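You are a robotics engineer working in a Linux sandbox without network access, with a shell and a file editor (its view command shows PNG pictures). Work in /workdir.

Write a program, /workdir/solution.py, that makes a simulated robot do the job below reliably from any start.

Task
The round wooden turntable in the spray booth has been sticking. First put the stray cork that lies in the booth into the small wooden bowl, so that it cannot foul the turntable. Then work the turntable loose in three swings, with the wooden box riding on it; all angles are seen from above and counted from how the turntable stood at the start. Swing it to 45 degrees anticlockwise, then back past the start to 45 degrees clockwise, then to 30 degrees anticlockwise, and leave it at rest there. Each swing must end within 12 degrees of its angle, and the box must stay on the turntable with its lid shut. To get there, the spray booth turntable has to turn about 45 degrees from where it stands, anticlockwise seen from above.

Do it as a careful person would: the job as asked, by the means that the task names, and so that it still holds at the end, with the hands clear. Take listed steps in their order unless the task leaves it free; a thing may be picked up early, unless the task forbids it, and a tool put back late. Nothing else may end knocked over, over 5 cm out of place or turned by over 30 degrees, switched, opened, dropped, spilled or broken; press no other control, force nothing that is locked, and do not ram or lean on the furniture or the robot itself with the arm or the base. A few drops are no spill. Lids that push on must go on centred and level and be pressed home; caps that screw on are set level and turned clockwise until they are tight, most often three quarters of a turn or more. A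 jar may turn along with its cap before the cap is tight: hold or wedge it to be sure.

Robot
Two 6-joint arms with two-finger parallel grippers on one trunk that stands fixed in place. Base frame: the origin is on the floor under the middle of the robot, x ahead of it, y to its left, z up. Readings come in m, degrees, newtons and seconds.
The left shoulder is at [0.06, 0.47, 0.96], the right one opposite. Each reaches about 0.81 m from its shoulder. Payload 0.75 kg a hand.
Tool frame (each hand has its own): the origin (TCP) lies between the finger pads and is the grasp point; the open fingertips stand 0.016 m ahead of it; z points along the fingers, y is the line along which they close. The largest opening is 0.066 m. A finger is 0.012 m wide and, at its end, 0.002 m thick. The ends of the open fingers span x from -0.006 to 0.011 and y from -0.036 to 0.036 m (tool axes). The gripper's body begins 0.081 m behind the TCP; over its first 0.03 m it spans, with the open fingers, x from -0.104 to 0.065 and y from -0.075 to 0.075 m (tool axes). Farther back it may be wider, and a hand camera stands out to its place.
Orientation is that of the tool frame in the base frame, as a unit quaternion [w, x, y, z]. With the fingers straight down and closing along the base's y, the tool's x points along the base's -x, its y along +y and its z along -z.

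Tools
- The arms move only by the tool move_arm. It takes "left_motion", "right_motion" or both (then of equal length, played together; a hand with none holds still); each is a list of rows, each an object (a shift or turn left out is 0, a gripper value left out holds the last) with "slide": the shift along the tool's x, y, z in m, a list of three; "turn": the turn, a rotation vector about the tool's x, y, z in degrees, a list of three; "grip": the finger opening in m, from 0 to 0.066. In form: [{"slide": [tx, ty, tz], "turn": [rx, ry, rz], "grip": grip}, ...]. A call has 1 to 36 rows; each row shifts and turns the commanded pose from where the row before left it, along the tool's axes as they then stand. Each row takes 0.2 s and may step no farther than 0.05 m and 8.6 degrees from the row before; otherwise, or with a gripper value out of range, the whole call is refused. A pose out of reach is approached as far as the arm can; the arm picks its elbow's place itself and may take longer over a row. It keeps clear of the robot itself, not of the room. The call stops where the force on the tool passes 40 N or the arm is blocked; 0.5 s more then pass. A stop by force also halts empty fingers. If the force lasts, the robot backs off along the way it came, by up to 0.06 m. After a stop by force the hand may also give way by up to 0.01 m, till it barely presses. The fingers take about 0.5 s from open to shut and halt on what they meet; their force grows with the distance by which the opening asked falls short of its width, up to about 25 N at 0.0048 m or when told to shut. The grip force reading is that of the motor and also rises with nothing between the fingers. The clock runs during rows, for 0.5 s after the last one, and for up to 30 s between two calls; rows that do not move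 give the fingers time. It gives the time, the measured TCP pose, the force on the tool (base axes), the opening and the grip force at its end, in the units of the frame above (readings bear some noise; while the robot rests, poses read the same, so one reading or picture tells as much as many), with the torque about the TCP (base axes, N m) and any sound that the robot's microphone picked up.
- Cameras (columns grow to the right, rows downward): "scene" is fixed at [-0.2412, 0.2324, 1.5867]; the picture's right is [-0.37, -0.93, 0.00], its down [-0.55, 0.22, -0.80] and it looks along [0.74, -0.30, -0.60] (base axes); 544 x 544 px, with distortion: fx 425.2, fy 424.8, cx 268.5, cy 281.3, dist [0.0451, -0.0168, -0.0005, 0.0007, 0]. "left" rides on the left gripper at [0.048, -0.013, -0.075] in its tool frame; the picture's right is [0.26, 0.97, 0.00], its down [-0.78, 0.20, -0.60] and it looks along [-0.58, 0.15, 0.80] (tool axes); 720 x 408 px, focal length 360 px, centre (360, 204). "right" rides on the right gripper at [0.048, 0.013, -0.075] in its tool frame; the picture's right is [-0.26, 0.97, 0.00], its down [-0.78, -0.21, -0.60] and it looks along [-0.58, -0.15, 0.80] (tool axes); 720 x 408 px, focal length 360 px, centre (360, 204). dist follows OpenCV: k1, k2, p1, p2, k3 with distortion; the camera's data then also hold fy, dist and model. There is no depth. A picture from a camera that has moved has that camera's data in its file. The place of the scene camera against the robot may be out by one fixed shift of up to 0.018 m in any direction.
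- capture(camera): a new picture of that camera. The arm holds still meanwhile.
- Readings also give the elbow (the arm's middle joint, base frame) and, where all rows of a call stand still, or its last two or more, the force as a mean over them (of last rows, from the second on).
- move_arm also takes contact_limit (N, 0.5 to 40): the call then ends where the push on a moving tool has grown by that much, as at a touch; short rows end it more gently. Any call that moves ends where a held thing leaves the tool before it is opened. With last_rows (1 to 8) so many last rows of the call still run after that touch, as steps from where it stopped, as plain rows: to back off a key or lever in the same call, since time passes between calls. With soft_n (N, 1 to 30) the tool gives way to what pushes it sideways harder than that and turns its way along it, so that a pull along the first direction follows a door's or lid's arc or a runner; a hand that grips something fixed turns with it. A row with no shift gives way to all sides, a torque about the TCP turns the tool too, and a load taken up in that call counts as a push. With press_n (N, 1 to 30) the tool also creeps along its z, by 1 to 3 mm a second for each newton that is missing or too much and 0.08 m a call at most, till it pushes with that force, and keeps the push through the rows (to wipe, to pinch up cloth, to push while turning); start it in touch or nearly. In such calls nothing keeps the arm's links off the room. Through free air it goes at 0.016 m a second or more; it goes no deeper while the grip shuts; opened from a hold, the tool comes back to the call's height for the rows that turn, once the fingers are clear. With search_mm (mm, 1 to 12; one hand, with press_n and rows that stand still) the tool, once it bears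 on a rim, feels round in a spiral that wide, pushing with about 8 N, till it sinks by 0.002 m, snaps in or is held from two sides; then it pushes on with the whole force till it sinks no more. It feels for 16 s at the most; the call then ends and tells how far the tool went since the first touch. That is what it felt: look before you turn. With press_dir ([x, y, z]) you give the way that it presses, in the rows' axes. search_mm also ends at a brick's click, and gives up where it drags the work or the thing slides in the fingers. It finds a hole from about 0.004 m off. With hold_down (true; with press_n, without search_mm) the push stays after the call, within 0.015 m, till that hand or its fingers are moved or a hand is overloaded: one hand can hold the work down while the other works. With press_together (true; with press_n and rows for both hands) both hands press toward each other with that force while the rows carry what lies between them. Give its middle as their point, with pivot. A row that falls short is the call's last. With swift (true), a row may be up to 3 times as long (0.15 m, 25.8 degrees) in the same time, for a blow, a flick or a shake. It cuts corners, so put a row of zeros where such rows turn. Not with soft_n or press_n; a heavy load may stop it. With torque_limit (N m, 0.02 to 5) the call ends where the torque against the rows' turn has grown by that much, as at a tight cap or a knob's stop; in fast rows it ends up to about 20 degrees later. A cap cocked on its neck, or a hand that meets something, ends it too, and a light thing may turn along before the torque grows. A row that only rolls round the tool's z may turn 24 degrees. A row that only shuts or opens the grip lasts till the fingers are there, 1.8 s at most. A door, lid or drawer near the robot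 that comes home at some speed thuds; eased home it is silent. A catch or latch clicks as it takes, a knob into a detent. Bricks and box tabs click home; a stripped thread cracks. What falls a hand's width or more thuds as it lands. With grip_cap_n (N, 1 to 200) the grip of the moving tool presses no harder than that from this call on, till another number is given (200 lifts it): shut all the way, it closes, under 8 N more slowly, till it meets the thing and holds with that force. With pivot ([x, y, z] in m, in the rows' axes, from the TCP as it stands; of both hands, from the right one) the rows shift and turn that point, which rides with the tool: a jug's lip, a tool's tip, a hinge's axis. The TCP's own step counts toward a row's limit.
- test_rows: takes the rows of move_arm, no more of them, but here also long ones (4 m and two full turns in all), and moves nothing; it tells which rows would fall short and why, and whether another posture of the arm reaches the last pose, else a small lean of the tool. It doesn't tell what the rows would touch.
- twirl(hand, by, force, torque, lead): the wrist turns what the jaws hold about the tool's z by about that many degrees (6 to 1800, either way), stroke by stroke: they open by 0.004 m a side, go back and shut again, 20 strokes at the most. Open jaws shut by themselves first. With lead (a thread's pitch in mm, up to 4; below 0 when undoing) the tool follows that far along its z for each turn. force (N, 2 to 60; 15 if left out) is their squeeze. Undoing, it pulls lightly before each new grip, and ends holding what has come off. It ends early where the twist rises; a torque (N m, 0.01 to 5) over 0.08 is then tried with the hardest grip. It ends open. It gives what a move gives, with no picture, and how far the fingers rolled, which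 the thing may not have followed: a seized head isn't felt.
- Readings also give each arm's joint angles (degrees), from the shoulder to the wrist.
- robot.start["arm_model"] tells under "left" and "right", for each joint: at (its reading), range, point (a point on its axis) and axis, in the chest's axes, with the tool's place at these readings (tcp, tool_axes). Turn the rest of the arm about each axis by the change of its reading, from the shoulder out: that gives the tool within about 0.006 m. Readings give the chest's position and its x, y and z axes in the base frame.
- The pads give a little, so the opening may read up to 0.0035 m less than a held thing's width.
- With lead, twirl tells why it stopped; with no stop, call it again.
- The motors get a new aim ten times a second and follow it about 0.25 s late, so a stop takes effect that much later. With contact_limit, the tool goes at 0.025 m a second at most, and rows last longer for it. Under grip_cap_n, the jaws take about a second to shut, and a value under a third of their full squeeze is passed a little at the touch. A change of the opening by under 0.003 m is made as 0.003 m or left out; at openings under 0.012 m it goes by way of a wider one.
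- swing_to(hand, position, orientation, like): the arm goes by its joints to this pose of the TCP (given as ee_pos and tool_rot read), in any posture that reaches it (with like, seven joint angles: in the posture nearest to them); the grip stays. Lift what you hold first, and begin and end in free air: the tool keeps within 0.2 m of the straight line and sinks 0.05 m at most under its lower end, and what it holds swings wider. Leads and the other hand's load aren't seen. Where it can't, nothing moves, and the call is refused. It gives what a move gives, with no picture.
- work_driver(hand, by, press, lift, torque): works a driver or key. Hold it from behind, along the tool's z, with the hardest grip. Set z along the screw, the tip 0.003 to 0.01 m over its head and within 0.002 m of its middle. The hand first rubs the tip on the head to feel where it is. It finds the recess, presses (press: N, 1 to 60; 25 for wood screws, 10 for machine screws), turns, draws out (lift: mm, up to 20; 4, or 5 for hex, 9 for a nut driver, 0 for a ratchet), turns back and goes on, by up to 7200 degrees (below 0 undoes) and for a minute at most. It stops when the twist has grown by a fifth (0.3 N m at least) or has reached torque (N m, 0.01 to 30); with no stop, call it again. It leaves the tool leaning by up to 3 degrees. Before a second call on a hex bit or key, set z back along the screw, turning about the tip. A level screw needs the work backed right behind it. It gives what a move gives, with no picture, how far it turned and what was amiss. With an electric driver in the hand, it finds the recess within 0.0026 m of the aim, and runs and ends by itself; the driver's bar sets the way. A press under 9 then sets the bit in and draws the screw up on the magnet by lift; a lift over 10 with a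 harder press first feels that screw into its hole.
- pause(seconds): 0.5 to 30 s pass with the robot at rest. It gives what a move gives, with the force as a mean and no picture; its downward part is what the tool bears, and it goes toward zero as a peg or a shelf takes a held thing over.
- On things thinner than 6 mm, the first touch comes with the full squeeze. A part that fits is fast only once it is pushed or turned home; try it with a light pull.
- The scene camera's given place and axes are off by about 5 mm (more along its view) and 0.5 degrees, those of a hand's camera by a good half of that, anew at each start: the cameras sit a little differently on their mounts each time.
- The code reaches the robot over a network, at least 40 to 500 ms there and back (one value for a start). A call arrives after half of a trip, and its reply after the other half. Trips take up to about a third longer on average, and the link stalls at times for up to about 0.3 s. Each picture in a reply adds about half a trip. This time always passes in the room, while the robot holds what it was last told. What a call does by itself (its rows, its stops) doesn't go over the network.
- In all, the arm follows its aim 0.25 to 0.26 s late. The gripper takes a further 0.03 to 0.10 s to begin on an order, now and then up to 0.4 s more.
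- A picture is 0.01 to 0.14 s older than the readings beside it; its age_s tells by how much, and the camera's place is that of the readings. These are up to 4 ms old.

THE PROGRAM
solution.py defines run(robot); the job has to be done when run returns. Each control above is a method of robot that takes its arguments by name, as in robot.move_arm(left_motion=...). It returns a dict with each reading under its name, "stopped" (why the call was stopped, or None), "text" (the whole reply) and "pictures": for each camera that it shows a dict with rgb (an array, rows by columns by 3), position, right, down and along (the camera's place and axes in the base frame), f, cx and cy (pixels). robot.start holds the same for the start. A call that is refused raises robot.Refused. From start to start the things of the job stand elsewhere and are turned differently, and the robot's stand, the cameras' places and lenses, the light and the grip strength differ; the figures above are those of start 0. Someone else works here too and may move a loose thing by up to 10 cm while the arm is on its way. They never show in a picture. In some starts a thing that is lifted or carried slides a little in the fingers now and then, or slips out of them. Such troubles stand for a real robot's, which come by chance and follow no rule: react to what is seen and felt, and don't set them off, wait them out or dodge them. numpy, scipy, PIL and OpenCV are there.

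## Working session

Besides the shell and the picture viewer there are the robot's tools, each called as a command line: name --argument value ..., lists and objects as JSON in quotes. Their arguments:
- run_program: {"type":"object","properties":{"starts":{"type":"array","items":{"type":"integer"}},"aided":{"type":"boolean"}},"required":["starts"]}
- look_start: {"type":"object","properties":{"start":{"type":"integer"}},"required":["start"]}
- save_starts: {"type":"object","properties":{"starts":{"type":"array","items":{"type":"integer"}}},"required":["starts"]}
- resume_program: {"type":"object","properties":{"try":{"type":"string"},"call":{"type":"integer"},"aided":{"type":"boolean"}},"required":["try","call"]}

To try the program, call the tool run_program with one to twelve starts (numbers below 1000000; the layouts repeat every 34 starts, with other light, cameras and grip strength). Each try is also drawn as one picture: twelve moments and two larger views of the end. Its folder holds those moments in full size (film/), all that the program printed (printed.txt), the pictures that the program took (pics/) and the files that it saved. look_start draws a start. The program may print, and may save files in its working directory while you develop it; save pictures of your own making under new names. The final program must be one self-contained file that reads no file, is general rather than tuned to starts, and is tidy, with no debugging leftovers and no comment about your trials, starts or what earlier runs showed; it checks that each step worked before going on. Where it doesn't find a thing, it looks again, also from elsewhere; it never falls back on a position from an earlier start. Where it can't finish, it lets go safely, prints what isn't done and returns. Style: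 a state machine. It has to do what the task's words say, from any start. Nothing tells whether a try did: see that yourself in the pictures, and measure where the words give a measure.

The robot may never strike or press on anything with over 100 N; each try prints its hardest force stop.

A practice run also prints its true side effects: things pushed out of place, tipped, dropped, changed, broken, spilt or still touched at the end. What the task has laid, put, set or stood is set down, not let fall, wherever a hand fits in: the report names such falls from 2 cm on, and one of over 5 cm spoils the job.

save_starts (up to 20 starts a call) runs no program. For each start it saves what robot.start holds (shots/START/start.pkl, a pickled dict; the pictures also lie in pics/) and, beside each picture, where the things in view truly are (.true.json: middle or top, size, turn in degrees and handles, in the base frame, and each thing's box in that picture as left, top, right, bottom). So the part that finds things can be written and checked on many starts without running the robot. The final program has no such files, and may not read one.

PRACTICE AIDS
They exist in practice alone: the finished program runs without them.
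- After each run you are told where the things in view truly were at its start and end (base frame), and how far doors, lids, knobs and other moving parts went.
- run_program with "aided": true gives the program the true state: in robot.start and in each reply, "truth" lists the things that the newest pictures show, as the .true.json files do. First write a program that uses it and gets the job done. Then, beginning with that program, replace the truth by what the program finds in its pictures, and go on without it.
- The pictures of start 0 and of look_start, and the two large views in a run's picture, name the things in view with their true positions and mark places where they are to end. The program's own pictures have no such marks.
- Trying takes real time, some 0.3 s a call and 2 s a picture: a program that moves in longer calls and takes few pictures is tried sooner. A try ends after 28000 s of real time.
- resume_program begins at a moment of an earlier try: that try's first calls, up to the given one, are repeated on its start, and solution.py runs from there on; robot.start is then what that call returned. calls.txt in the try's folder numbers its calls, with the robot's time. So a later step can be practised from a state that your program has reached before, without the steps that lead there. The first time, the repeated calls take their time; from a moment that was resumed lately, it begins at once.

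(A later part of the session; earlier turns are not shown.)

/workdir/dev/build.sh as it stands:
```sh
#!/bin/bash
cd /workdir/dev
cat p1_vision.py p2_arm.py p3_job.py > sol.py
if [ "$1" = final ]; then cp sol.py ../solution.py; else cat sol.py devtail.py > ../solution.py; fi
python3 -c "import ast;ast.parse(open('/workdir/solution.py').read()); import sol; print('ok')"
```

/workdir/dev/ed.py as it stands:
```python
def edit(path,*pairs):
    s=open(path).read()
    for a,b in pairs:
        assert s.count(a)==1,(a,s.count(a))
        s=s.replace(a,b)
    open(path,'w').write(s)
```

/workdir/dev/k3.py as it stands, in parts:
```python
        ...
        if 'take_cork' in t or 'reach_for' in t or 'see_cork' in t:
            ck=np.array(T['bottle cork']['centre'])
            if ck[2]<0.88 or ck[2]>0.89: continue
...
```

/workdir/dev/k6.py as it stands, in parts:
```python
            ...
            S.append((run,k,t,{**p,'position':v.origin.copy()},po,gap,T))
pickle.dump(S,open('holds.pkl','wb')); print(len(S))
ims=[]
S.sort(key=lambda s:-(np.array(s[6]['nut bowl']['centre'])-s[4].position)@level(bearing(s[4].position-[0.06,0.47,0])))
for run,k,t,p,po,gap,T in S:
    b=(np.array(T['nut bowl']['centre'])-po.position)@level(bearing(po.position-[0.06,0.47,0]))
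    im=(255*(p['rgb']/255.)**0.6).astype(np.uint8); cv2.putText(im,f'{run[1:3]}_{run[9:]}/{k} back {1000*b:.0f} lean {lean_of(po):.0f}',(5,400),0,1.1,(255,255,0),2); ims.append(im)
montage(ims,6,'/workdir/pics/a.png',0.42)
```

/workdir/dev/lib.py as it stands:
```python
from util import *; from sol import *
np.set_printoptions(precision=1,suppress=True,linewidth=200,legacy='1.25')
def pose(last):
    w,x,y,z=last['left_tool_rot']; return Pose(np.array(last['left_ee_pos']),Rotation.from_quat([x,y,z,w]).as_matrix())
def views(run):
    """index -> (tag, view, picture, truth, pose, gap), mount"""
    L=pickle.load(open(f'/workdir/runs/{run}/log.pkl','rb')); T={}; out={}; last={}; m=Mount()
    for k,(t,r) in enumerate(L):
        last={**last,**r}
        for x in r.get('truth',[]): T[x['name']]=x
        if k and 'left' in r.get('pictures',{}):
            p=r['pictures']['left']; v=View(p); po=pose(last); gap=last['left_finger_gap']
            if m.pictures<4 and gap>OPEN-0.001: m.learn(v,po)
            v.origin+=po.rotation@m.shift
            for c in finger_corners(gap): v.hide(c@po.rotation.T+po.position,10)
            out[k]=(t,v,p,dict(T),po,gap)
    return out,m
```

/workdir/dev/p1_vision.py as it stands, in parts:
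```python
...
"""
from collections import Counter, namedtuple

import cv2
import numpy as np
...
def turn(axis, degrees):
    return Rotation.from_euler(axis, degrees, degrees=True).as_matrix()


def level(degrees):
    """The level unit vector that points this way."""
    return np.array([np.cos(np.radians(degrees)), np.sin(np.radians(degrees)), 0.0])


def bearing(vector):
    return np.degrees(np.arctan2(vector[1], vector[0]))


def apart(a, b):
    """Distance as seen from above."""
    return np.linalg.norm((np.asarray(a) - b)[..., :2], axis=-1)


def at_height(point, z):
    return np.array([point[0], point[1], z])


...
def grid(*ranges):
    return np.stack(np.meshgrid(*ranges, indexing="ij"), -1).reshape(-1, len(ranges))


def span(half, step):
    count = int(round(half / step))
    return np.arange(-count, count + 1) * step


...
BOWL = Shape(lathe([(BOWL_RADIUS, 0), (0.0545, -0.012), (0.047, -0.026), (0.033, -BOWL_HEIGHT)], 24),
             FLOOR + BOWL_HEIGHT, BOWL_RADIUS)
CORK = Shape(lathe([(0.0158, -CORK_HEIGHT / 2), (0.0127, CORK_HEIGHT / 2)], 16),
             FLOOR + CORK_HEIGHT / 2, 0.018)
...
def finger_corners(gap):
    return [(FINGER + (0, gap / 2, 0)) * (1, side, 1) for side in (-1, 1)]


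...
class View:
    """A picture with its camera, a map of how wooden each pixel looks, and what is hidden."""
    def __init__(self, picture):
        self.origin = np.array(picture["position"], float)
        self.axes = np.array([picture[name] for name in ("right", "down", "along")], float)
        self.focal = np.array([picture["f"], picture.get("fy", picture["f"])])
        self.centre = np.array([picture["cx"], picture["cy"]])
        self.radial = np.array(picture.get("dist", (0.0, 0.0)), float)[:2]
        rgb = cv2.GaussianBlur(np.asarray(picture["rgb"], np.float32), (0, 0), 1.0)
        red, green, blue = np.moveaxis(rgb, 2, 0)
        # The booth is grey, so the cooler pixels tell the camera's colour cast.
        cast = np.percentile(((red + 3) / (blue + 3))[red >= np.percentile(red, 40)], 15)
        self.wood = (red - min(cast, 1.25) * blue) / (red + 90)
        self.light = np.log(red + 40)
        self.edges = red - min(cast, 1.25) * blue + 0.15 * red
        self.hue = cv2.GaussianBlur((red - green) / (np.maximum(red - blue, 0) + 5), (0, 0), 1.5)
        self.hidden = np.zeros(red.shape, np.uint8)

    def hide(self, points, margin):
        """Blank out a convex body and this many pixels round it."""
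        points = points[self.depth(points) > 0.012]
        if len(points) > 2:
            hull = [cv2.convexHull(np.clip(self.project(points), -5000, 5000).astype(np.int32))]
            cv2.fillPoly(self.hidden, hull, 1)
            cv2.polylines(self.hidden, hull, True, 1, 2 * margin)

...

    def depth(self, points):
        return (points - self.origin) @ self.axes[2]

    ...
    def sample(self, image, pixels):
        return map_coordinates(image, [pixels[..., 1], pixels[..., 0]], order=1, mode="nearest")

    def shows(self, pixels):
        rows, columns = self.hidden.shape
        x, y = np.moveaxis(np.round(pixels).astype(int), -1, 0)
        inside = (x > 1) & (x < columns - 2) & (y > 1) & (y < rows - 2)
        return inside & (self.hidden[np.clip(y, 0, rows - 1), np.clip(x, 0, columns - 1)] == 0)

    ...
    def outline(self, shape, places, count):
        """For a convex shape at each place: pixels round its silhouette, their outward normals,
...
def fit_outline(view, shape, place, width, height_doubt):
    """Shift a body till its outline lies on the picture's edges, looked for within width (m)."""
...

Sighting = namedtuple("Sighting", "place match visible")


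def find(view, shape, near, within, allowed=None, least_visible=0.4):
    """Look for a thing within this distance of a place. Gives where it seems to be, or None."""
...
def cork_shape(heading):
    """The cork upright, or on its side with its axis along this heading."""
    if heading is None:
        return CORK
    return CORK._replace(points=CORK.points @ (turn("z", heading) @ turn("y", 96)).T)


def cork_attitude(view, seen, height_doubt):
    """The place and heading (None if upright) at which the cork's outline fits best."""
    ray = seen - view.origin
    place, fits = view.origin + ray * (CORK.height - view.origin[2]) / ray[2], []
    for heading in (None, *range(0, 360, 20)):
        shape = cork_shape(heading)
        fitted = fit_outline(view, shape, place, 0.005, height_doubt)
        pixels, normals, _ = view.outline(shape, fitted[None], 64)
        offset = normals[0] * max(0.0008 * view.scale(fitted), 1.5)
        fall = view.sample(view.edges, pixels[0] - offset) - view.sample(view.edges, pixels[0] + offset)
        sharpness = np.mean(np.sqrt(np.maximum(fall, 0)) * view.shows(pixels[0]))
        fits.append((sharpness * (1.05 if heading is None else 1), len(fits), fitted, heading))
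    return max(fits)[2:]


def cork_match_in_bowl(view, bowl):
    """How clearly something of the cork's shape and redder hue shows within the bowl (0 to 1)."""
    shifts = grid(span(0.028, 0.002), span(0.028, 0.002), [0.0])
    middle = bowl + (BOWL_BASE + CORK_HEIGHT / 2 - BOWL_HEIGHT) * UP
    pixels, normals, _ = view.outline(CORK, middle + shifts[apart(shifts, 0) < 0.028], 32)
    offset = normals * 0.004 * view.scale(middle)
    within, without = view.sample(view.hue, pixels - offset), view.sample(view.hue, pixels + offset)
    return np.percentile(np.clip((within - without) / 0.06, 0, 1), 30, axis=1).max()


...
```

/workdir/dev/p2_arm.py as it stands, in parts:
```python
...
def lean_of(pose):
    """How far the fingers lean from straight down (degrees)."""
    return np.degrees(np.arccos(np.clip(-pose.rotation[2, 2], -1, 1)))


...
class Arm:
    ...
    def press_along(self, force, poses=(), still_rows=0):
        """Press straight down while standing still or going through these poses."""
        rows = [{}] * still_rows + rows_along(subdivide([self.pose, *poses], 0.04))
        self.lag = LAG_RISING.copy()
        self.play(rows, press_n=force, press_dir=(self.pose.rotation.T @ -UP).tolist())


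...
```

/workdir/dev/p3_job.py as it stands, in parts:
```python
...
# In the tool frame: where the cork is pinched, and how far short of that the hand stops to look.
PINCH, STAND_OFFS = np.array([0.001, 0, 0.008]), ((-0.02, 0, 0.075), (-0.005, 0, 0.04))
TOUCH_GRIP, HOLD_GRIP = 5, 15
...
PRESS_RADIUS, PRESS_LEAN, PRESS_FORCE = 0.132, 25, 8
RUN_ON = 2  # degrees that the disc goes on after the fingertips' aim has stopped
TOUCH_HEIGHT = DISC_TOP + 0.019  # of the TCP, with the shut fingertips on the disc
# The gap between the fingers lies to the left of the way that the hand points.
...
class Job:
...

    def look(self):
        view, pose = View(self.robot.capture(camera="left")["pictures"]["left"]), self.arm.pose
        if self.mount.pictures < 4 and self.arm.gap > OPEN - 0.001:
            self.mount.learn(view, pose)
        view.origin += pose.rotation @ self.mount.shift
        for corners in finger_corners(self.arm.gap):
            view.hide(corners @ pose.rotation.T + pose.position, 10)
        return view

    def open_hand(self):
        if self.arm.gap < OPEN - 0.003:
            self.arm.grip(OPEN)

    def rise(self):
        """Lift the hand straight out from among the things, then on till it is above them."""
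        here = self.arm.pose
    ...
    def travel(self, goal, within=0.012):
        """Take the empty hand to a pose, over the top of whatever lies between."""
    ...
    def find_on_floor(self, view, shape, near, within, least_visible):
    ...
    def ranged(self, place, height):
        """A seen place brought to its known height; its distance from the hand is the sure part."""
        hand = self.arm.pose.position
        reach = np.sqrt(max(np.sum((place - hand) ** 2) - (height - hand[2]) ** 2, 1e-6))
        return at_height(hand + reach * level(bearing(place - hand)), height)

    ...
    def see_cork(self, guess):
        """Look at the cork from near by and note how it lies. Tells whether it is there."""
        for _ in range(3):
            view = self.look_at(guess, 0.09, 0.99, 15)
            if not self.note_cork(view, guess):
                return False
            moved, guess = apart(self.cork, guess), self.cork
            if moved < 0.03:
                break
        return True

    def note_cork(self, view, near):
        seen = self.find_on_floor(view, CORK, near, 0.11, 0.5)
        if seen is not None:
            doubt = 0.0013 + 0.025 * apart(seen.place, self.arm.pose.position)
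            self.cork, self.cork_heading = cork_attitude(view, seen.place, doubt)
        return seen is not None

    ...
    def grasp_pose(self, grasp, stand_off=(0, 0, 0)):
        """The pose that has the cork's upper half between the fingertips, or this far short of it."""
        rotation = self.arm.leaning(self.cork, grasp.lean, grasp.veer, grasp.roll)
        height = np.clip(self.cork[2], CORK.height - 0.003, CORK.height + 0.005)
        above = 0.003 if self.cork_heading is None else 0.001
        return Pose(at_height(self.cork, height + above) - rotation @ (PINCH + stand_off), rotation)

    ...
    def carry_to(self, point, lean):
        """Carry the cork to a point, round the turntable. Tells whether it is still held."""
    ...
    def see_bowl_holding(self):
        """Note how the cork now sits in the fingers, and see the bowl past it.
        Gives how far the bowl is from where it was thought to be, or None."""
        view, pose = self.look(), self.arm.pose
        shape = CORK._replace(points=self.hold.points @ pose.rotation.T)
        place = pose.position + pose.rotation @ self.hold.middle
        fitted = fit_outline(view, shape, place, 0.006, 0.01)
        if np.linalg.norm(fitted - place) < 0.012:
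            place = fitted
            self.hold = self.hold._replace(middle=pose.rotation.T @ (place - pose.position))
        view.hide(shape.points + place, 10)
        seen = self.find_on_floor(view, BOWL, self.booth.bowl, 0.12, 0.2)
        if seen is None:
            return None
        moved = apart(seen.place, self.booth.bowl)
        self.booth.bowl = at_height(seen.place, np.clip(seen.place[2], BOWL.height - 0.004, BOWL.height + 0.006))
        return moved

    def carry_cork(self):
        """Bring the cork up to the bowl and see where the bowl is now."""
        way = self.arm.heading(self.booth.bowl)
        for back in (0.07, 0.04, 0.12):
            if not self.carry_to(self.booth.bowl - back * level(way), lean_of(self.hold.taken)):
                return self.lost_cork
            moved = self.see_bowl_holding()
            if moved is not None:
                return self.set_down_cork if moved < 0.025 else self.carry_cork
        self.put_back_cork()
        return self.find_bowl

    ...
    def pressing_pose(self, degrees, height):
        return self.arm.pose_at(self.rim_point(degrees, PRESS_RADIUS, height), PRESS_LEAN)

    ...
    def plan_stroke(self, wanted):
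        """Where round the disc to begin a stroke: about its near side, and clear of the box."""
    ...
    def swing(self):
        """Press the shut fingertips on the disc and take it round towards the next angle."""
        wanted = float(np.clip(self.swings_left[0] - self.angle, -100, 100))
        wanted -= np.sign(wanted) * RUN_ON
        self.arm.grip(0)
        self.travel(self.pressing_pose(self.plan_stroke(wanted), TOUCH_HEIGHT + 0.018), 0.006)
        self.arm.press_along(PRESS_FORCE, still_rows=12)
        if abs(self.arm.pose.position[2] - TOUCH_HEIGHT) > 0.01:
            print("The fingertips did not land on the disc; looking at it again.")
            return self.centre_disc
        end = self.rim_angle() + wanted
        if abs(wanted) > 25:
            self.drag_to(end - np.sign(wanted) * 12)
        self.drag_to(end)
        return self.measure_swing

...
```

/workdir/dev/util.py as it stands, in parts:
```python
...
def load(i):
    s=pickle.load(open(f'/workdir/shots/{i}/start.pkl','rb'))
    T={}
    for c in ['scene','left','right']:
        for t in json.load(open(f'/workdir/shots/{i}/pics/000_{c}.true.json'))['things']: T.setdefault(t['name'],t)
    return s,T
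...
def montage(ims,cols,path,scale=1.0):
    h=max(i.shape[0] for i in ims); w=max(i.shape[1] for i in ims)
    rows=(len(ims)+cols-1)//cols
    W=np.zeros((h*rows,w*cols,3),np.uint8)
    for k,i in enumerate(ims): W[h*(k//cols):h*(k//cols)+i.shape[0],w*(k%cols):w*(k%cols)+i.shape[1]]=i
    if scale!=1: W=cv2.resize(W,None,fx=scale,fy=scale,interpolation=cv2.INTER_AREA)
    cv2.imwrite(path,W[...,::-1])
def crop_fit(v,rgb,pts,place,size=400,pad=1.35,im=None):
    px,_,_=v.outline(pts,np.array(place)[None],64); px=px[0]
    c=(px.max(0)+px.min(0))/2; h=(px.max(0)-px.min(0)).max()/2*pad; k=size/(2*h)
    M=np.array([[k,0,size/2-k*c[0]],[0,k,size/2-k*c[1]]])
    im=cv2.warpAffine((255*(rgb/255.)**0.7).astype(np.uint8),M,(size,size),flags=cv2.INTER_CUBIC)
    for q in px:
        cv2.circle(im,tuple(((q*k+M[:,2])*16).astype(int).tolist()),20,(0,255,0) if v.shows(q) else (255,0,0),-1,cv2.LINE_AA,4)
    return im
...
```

View /workdir/pics/a.png

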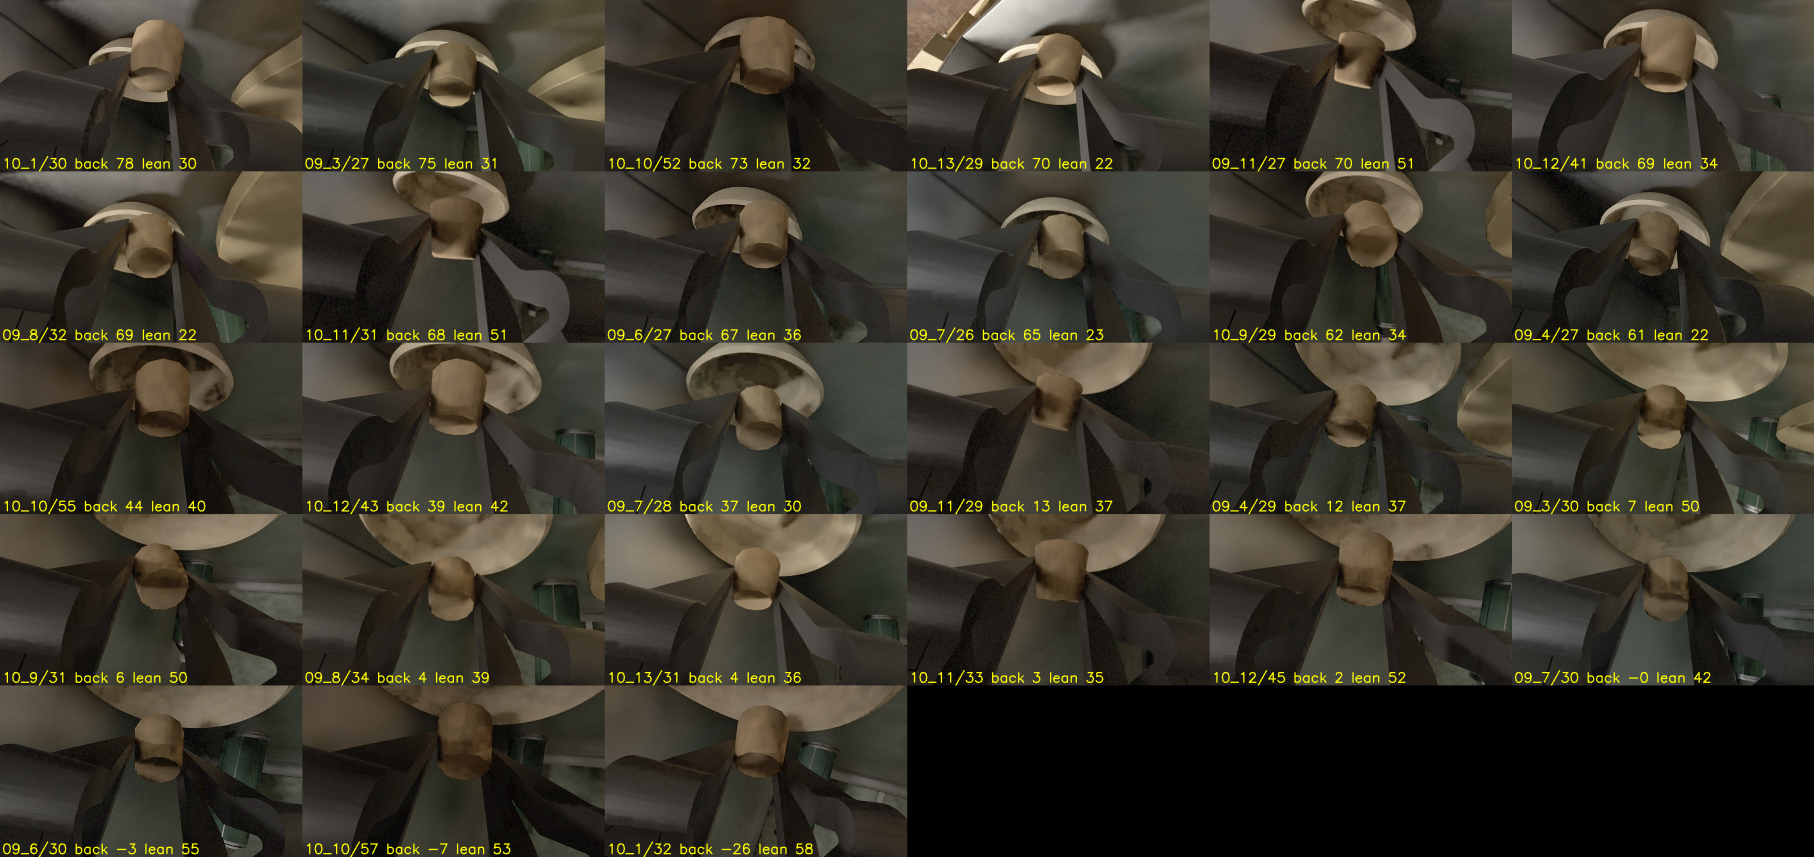

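```bash
cd /workdir/dev && python3 - <<'E'
from ed import edit
edit('p1_vision.py',
('''        self.hidden = np.zeros''','''        self.rgb = np.asarray(picture["rgb"], np.float32)
        self.hidden = np.zeros'''),
('''Sighting = namedtuple("Sighting", "place match visible")
''','''def polish(view, shape, place, width):
    """Shift a near body, by up to width (m) at its outline, till that lies on the sharpest edges
    of brightness or colour. Gives its place and how sharp they are (0 to 1)."""
    red, green, blue = np.moveaxis(np.log(cv2.GaussianBlur(view.rgb, (0, 0), 0.8) + 25), 2, 0)
    slopes = [(cv2.Sobel(layer, -1, 1, 0) / 8, cv2.Sobel(layer, -1, 0, 1) / 8)
              for layer in (red, 4 * (red - green), 2 * (red - blue))]
    for half, step in ((width, width / 5), (width / 4, width / 16)):
        ray = place - view.origin
        across = np.cross(view.axes[1], ray) / np.linalg.norm(np.cross(view.axes[1], ray))
        ways = np.array([across, np.cross(ray, across) / np.linalg.norm(ray), 0.8 * ray / shape.radius])
        places = place + grid(*[span(half, step)] * 3) @ ways
        pixels, normals, _ = view.outline(shape, places, 48)
        rises = [view.sample(dx, pixels) * normals[..., 0] + view.sample(dy, pixels) * normals[..., 1]
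                 for dx, dy in slopes]
        visible = view.shows(pixels)
        sharpness = np.where(visible, np.tanh(np.linalg.norm(rises, axis=0) / 0.08), 0.6).mean(1)
        place = places[sharpness.argmax()]
    return place, sharpness.max()


Sighting = namedtuple("Sighting", "place match visible")
'''))
E
./build.sh; cat > k7.py <<'E'
from lib import *
S=pickle.load(open('holds.pkl','rb')); ims=[]
S.sort(key=lambda s:-(np.array(s[6]['nut bowl']['centre'])-s[4].position)@level(bearing(s[4].position-[0.06,0.47,0])))
for run,k,t,p,po,gap,T in S:
    L=pickle.load(open(f'/workdir/runs/{run}/log.pkl','rb'))
    g=max(i for i in range(k) if 'take_cork/grip' in L[i][0]); R0=pose(L[g][1]).rotation
    v=View(p); [v.hide(c@po.rotation.T+po.position,4) for c in finger_corners(gap)]
    sh=CORK._replace(points=CORK.points@R0@po.rotation.T); c0=po.position+po.rotation@[0.002,0,0.008]
    v0=View(p)
    c1=fit_outline(v,sh,c0,0.006,0.01); c2,sc=polish(v0,sh,c0,0.006)
    im=crop_fit(v0,p['rgb'],sh,c2,size=200); cv2.putText(im,f'{run[1:3]}_{run[9:]}/{k}',(2,12),0,0.45,(255,255,0),1); ims.append(im)
    v.hide(sh.points+c2,10)
    bt=at_height(T['nut bowl']['centre'],BOWL.height); ct=np.array(T['bottle cork']['centre']); ref=bt-ct+c2
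    H=turn('z',-bearing(po.position-[0.06,0.47,0]))
    s=find(v,BOWL,bt,0.035,least_visible=0.2); o='none'
    if s:
        b,bs=polish(v,BOWL,s.place,0.003); o=f'vis {s.visible:.2f} m {s.match:.2f} old {1000*H@(s.place-ref)} new {1000*H@(b-ref)} {bs:.2f}'
    print(run[1:],k,'back %.0f lean %.0f'%(1000*(H@(bt-po.position))[0],lean_of(po)),'cork',1000*po.rotation.T@(c1-po.position),1000*po.rotation.T@(c2-po.position),'%.2f'%sc,'| prior',1000*H@(bt-ref),o)
montage(ims,9,'/workdir/pics/a.png')
E
python3 k7.py
```

```text
ok
10_start1 30 back 78 lean 30 cork [13.5 -1.  -8.7] [11.3 -0.4  2.8] 0.93 | prior [-7.3 10.7 -3.1] vis 0.29 m 0.67 old [8.  2.8 7.3] new [7.7 3.5 7.9] 0.68
09_start3 27 back 75 lean 31 cork [ 4.2 -1.9 -1.1] [-4.  -0.1  6.6] 0.91 | prior [-3.9  3.3 -1.2] none
10_start10 52 back 73 lean 32 cork [8.2 1.6 2.9] [8.4 1.7 2.2] 0.82 | prior [ 2.4 -2.7 -5.3] none
10_start13 29 back 70 lean 22 cork [ 1.6  0.4 13.4] [ 2.3  0.3 12.2] 0.91 | prior [-1.7 -3.5  1.5] vis 0.40 m 0.88 old [-1.7 -2.7 -0.5] new [-2.3 -2.7  0.4] 0.79
09_start11 27 back 70 lean 51 cork [-3.8 -0.6 15.2] [-3.7 -0.9 14.8] 0.87 | prior [-3.3 -1.   3.7] vis 0.33 m 0.91 old [-4. -0. -1.] new [ 0.5  2.1 -3.3] 0.72
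10_start12 41 back 69 lean 34 cork [5.  0.2 8.4] [5.1 0.8 7.4] 0.85 | prior [-1.7 -5.1 -1.7] vis 0.42 m 0.90 old [-3.  -3.6  1.1] new [-4.2 -3.4  2.4] 0.79
09_start8 32 back 69 lean 22 cork [ 1.7 -0.7 -0.2] [-4.6  1.3  6. ] 0.83 | prior [-4.2 -0.1  0.7] none
10_start11 31 back 68 lean 51 cork [2.  0.  5.2] [2.4 0.8 4.1] 0.81 | prior [-2.7 -1.9  2.2] vis 0.29 m 0.83 old [-3.9 -1.2 -1.5] new [ 1.3  1.4 -4.1] 0.72
09_start6 27 back 67 lean 36 cork [ 3.9 -0.   7.6] [4.  0.3 7.2] 0.84 | prior [-4.8  5.6 -3. ] vis 0.44 m 0.93 old [-2.6  1.4  2.9] new [-6.1  1.2  6.1] 0.79
09_start7 26 back 65 lean 23 cork [ 8.3 -5.9 -4.6] [-2.6  2.1  2.7] 0.92 | prior [ 0.9 -2.3 -2.5] none
10_start9 29 back 62 lean 34 cork [1.3 1.8 7.4] [1.4 1.9 7.4] 0.87 | prior [-1.8 -8.8  3.1] vis 0.31 m 1.00 old [-6.7 -2.1 -0.4] new [-7.  -1.9 -0. ] 0.70
09_start4 27 back 61 lean 22 cork [ 11.9  -3.6 -10.4] [-4.3 -1.3  6.6] 0.80 | prior [-2.9 -1.6  4.4] vis 0.54 m 0.99 old [-5.5 -0.3  2.6] new [-6.7 -0.6  4. ] 0.80
10_start10 55 back 44 lean 40 cork [9.1 1.5 3.6] [9.  2.  4.1] 0.81 | prior [ 1.8 -3.8 -5.2] vis 0.29 m 0.90 old [-2.7 -1.4 -2.1] new [-4.5 -1.6  1.7] 0.65
10_start12 43 back 39 lean 42 cork [4.3 0.7 8.3] [4.8 1.2 7.6] 0.86 | prior [-1.7 -6.3 -1.5] vis 0.27 m 0.97 old [-1.7 -1.6 -0.4] new [-1.8 -1.5  0.1] 0.70
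09_start7 28 back 37 lean 30 cork [-2.7  2.5  3.8] [-3.1  2.3  4.2] 0.91 | prior [-0.6 -3.7 -0.9] vis 0.38 m 0.98 old [-3.2 -1.3  2. ] new [-4.  -1.   2.8] 0.71
09_start11 29 back 13 lean 37 cork [-3.7 -0.3 15.9] [-3.9 -0.2 16.4] 0.84 | prior [-4.  -2.7  4.6] vis 0.29 m 0.97 old [-2.2  2.5 -1.4] new [-1.3  3.1 -1.5] 0.72
09_start4 29 back 12 lean 37 cork [-3.8 -1.5  6.6] [-3.7 -0.7  6.8] 0.82 | prior [-3.7 -0.4  5.4] vis 0.35 m 0.99 old [-1.7  5.  -1.6] new [-0.8  5.8 -2.6] 0.71
09_start3 30 back 7 lean 50 cork [-4.   0.   7.5] [-3.5  0.2  6.8] 0.92 | prior [-2.6  3.7 -3.5] vis 0.33 m 0.98 old [ 0.7  3.4 -0.9] new [ 4.4  3.3 -1.3] 0.72
10_start9 31 back 6 lean 50 cork [1.  2.6 7.7] [0.2 2.7 8.4] 0.84 | prior [ -4.8 -11.3   4.1] vis 0.23 m 1.00 old [-12.7  -8.    0.2] new [-10.2  -7.1  -0.6] 0.70
09_start8 34 back 4 lean 39 cork [-4.4  0.7  5.5] [-4.8  0.5  6.1] 0.91 | prior [-4.   0.8  0.6] vis 0.27 m 1.00 old [-7.9 -6.6  1.7] new [-2.4 -5.4  0.8] 0.70
10_start13 31 back 4 lean 36 cork [ 1.1  1.6 13.7] [ 1.   1.4 13.3] 0.93 | prior [-3.7 -2.5  1.1] vis 0.33 m 1.00 old [-2.7  2.7 -0.9] new [-1.9  3.3 -1.5] 0.75
10_start11 33 back 3 lean 35 cork [ 2.7 -0.1  8. ] [3.4 1.2 6.8] 0.78 | prior [-3.7 -2.6  3.9] vis 0.27 m 0.95 old [-2.1  2.4 -1.7] new [-2.2  2.4 -1.4] 0.71
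10_start12 45 back 2 lean 52 cork [6.5 0.2 6.4] [5.  0.4 7.8] 0.80 | prior [-1.9 -7.4 -2.2] vis 0.25 m 0.93 old [-1.5  0.4 -1.1] new [ 1.6  0.8 -1.7] 0.70
09_start7 30 back -0 lean 42 cork [-3.5  1.4  4.3] [-3.8  1.2  4.7] 0.87 | prior [-1.3 -5.  -1.7] vis 0.29 m 0.85 old [-5.5 -5.  -0.1] new [-1.7 -3.6 -0.9] 0.71
09_start6 30 back -3 lean 55 cork [4.8 0.4 7.3] [4.3 0.2 7.4] 0.89 | prior [-3.3  7.8 -4.4] vis 0.25 m 1.00 old [-1.3 -0.9 -0.5] new [ 2.5  0.4 -1.4] 0.71
10_start10 57 back -7 lean 53 cork [8.  2.1 3.4] [7.9 2.3 3.5] 0.78 | prior [ 2.9 -7.  -5.3] none
10_start1 32 back -26 lean 58 cork [12.5 -0.6  1.1] [11.1  0.   2.6] 0.89 | prior [-2.4 15.5 -9.2] vis 0.23 m 1.00 old [12.3 11.3 -4.2] new [17.1 13.3 -4.3] 0.66
```

View /workdir/pics/a.png

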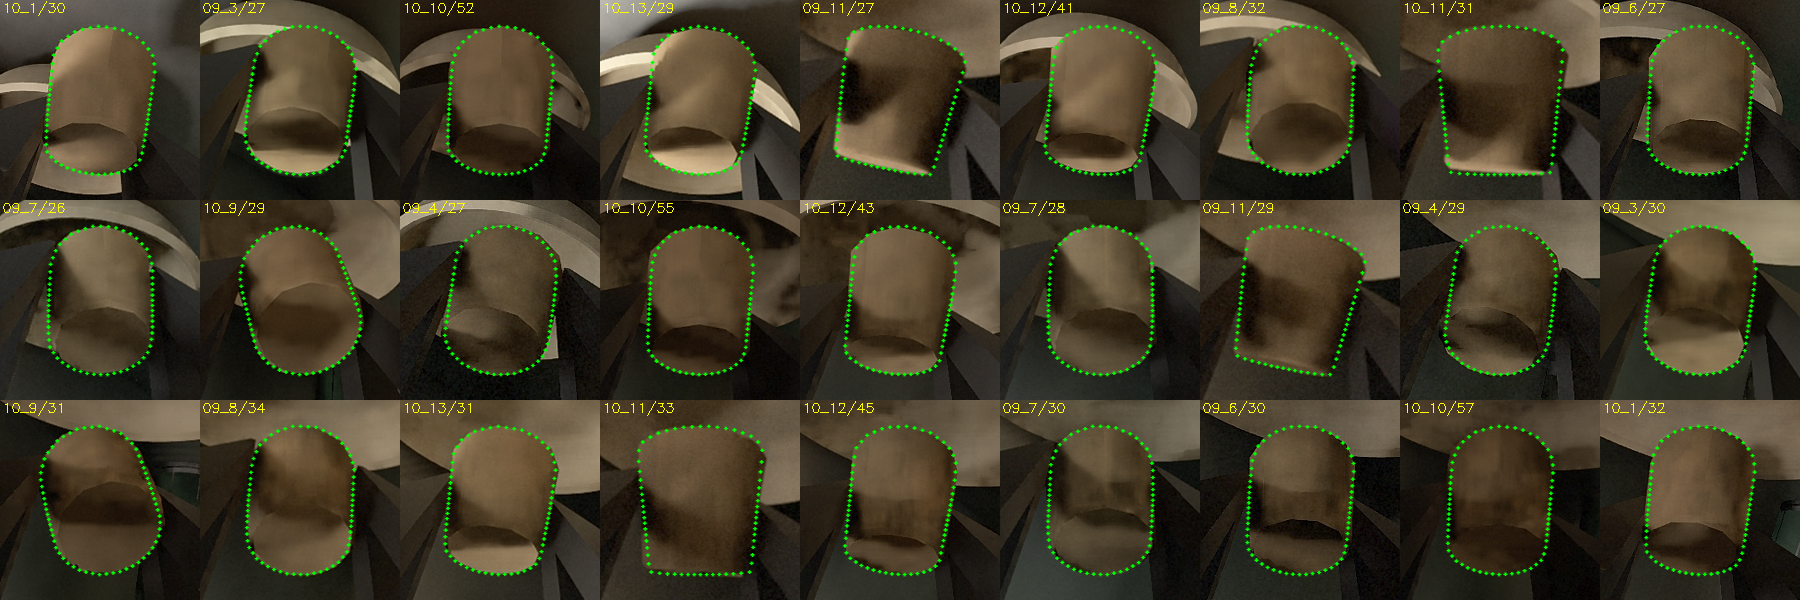

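```bash
cd /workdir/dev && python3 - <<'E'
from ed import edit
s=open('p1_vision.py').read()
a=s.index('def polish('); b=s.index('Sighting = namedtuple("Sighting"')
s=s[:a]+'''def polish(view, shape, place, width, steps=5):
    """Shift a near body, by up to width (m) at its outline, till that lies on the sharpest edges
    of brightness or colour. Gives its place and how sharp they are (0 to 1)."""
    for half in (width, width / 4):
        ray = place - view.origin
        across = np.cross(view.axes[1], ray) / np.linalg.norm(np.cross(view.axes[1], ray))
        ways = np.array([across, np.cross(ray, across) / np.linalg.norm(ray), 0.8 * ray / shape.radius])
        places = place + grid(*[span(half, half / steps)] * 3) @ ways
        pixels, normals, _ = view.outline(shape, places, 48)
        rises = [view.sample(dx, pixels) * normals[..., 0] + view.sample(dy, pixels) * normals[..., 1]
                 for dx, dy in view.colour_slopes]
        sharpness = np.where(view.shows(pixels), np.tanh(np.linalg.norm(rises, axis=0) / 0.08), 0.6).mean(1)
        place = places[sharpness.argmax()]
    return place, sharpness.max()


'''+s[b:]
a=s.index('def cork_attitude('); b=s.index('def cork_match_in_bowl(')
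s=s[:a]+'''def cork_attitude(view, place):
    """The place and heading (None if upright) at which the cork's outline fits best."""
    fits = {}
    for heading in (None, *range(0, 360, 20)):
        shape = cork_shape(heading)
        fits[heading] = polish(view, shape, fit_outline(view, shape, place, 0.005, 0.01), 0.002, steps=2)
    heading = max(fits, key=lambda way: fits[way][1] + 0.03 * (way is None))
    return polish(view, cork_shape(heading), fits[heading][0], 0.0025)[0], heading


'''+s[b:]
open('p1_vision.py','w').write(s)
edit('p1_vision.py',
('''        self.rgb = np.asarray(picture["rgb"], np.float32)
''',''),
('''        rgb = cv2.GaussianBlur(np.asarray(picture["rgb"], np.float32), (0, 0), 1.0)
        red, green, blue = np.moveaxis(rgb, 2, 0)
''','''        self.rgb = np.asarray(picture["rgb"], np.float32)
        red, green, blue = np.moveaxis(cv2.GaussianBlur(self.rgb, (0, 0), 1.0), 2, 0)
'''),
('''    def depth(self, points):''','''    @cached_property
    def colour_slopes(self):
        """The finest gradients of brightness and of two colour ratios."""
        red, green, blue = np.moveaxis(np.log(cv2.GaussianBlur(self.rgb, (0, 0), 0.8) + 25), 2, 0)
        return [(cv2.Sobel(layer, -1, 1, 0) / 8, cv2.Sobel(layer, -1, 0, 1) / 8)
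                for layer in (red, 4 * (red - green), 2 * (red - blue))]

    def depth(self, points):'''),
('from collections import Counter, namedtuple\n','from collections import Counter, namedtuple\nfrom functools import cached_property\n'))
edit('p3_job.py',
('np.array([0.001, 0, 0.008])','np.array([0, 0, 0.008])'),
('''RUN_ON = 2  # degrees that the disc goes on after the fingertips' aim has stopped
''',''),
('''        wanted -= np.sign(wanted) * RUN_ON
''',''),
('''            doubt = 0.0013 + 0.025 * apart(seen.place, self.arm.pose.position)
            self.cork, self.cork_heading = cork_attitude(view, seen.place, doubt)
''','''            self.cork, self.cork_heading = cork_attitude(view, seen.place)
'''),
('''            moved, guess = apart(self.cork, guess), self.cork
''','''            self.cork = self.ranged(self.cork, CORK.height)
            moved, guess = apart(self.cork, guess), self.cork
'''),
('CORK.height - 0.003, CORK.height + 0.005)','CORK.height - 0.007, CORK.height + 0.01)'),
('''        shape = CORK._replace(points=self.hold.points @ pose.rotation.T)
        place = pose.position + pose.rotation @ self.hold.middle
        fitted = fit_outline(view, shape, place, 0.006, 0.01)
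        if np.linalg.norm(fitted - place) < 0.012:
            place = fitted
            self.hold = self.hold._replace(middle=pose.rotation.T @ (place - pose.position))
        view.hide(shape.points + place, 10)
        seen = self.find_on_floor(view, BOWL, self.booth.bowl, 0.12, 0.2)
''','''        shape = CORK._replace(points=self.hold.points @ pose.rotation.T)
        place = pose.position + pose.rotation @ self.hold.middle
        fitted, sharpness = polish(view, shape, place, 0.006)
        if sharpness > 0.65:
            place = fitted
            self.hold = self.hold._replace(middle=pose.rotation.T @ (place - pose.position))
        self.hide_fingers(view)
        view.hide(shape.points + place, 8)
        seen = (self.find_on_floor(view, BOWL, self.booth.bowl, 0.03, 0.2)
                or self.find_on_floor(view, BOWL, self.booth.bowl, 0.12, 0.25))
'''),
('view, pose = self.look(), self.arm.pose\n        shape','view, pose = self.picture(), self.arm.pose\n        shape'),
('''    def look(self):
        view, pose''','''    def picture(self):
        view, pose'''),
('''        view.origin += pose.rotation @ self.mount.shift
        for corners in finger_corners(self.arm.gap):
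            view.hide(corners @ pose.rotation.T + pose.position, 10)
        return view
''','''        view.origin += pose.rotation @ self.mount.shift
        return view

    def hide_fingers(self, view):
        for corners in finger_corners(self.arm.gap):
            view.hide(corners @ self.arm.pose.rotation.T + self.arm.pose.position, 10)
        return view

    def look(self):
        return self.hide_fingers(self.picture())
'''),
('BOWL.height - 0.004, BOWL.height + 0.006)','BOWL.height - 0.005, BOWL.height + 0.009)'),
('''        for back in (0.07, 0.04, 0.12):
            if not self.carry_to(self.booth.bowl - back * level(way), lean_of(self.hold.taken)):
''','''        for back, lean in ((0.055, 38), (0.02, 38), (0.11, 50)):
            if not self.carry_to(self.booth.bowl - back * level(way), lean):
'''),
('''        self.travel(self.pressing_pose(self.plan_stroke(wanted), TOUCH_HEIGHT + 0.018), 0.006)
        self.arm.press_along(PRESS_FORCE, still_rows=12)
        if abs(self.arm.pose.position[2] - TOUCH_HEIGHT) > 0.01:
''','''        self.travel(self.pressing_pose(self.plan_stroke(wanted), TOUCH_HEIGHT + 0.025))
        for rows in (15, 5, 5, 5):
            height = self.arm.pose.position[2]
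            self.arm.press_along(PRESS_FORCE, still_rows=rows)
            if self.arm.pose.position[2] > height - 0.0015:
                break
        if abs(self.arm.pose.position[2] - TOUCH_HEIGHT) > 0.015:
'''),
)
E
./build.sh; cat > k8.py <<'E'
from lib import *
import time
S=pickle.load(open('corks.pkl','rb')); res=pickle.load(open('res.pkl','rb'))
for run,k,t,p,po,gap,ck,s in S:
    v=View(p); [v.hide(c@po.rotation.T+po.position,10) for c in finger_corners(gap)]
    t0=time.time(); c,h=cork_attitude(v,s); d=1000*np.linalg.norm(c-res[run,k][1])
    if h is not None or d>2.5: print(run,k,t[-30:],h,round(d,1))
print(time.time()-t0)
E
python3 k8.py
```

```text
ok
008_start5 27 cap take_cork/look None 4.9
0.38445448875427246
```

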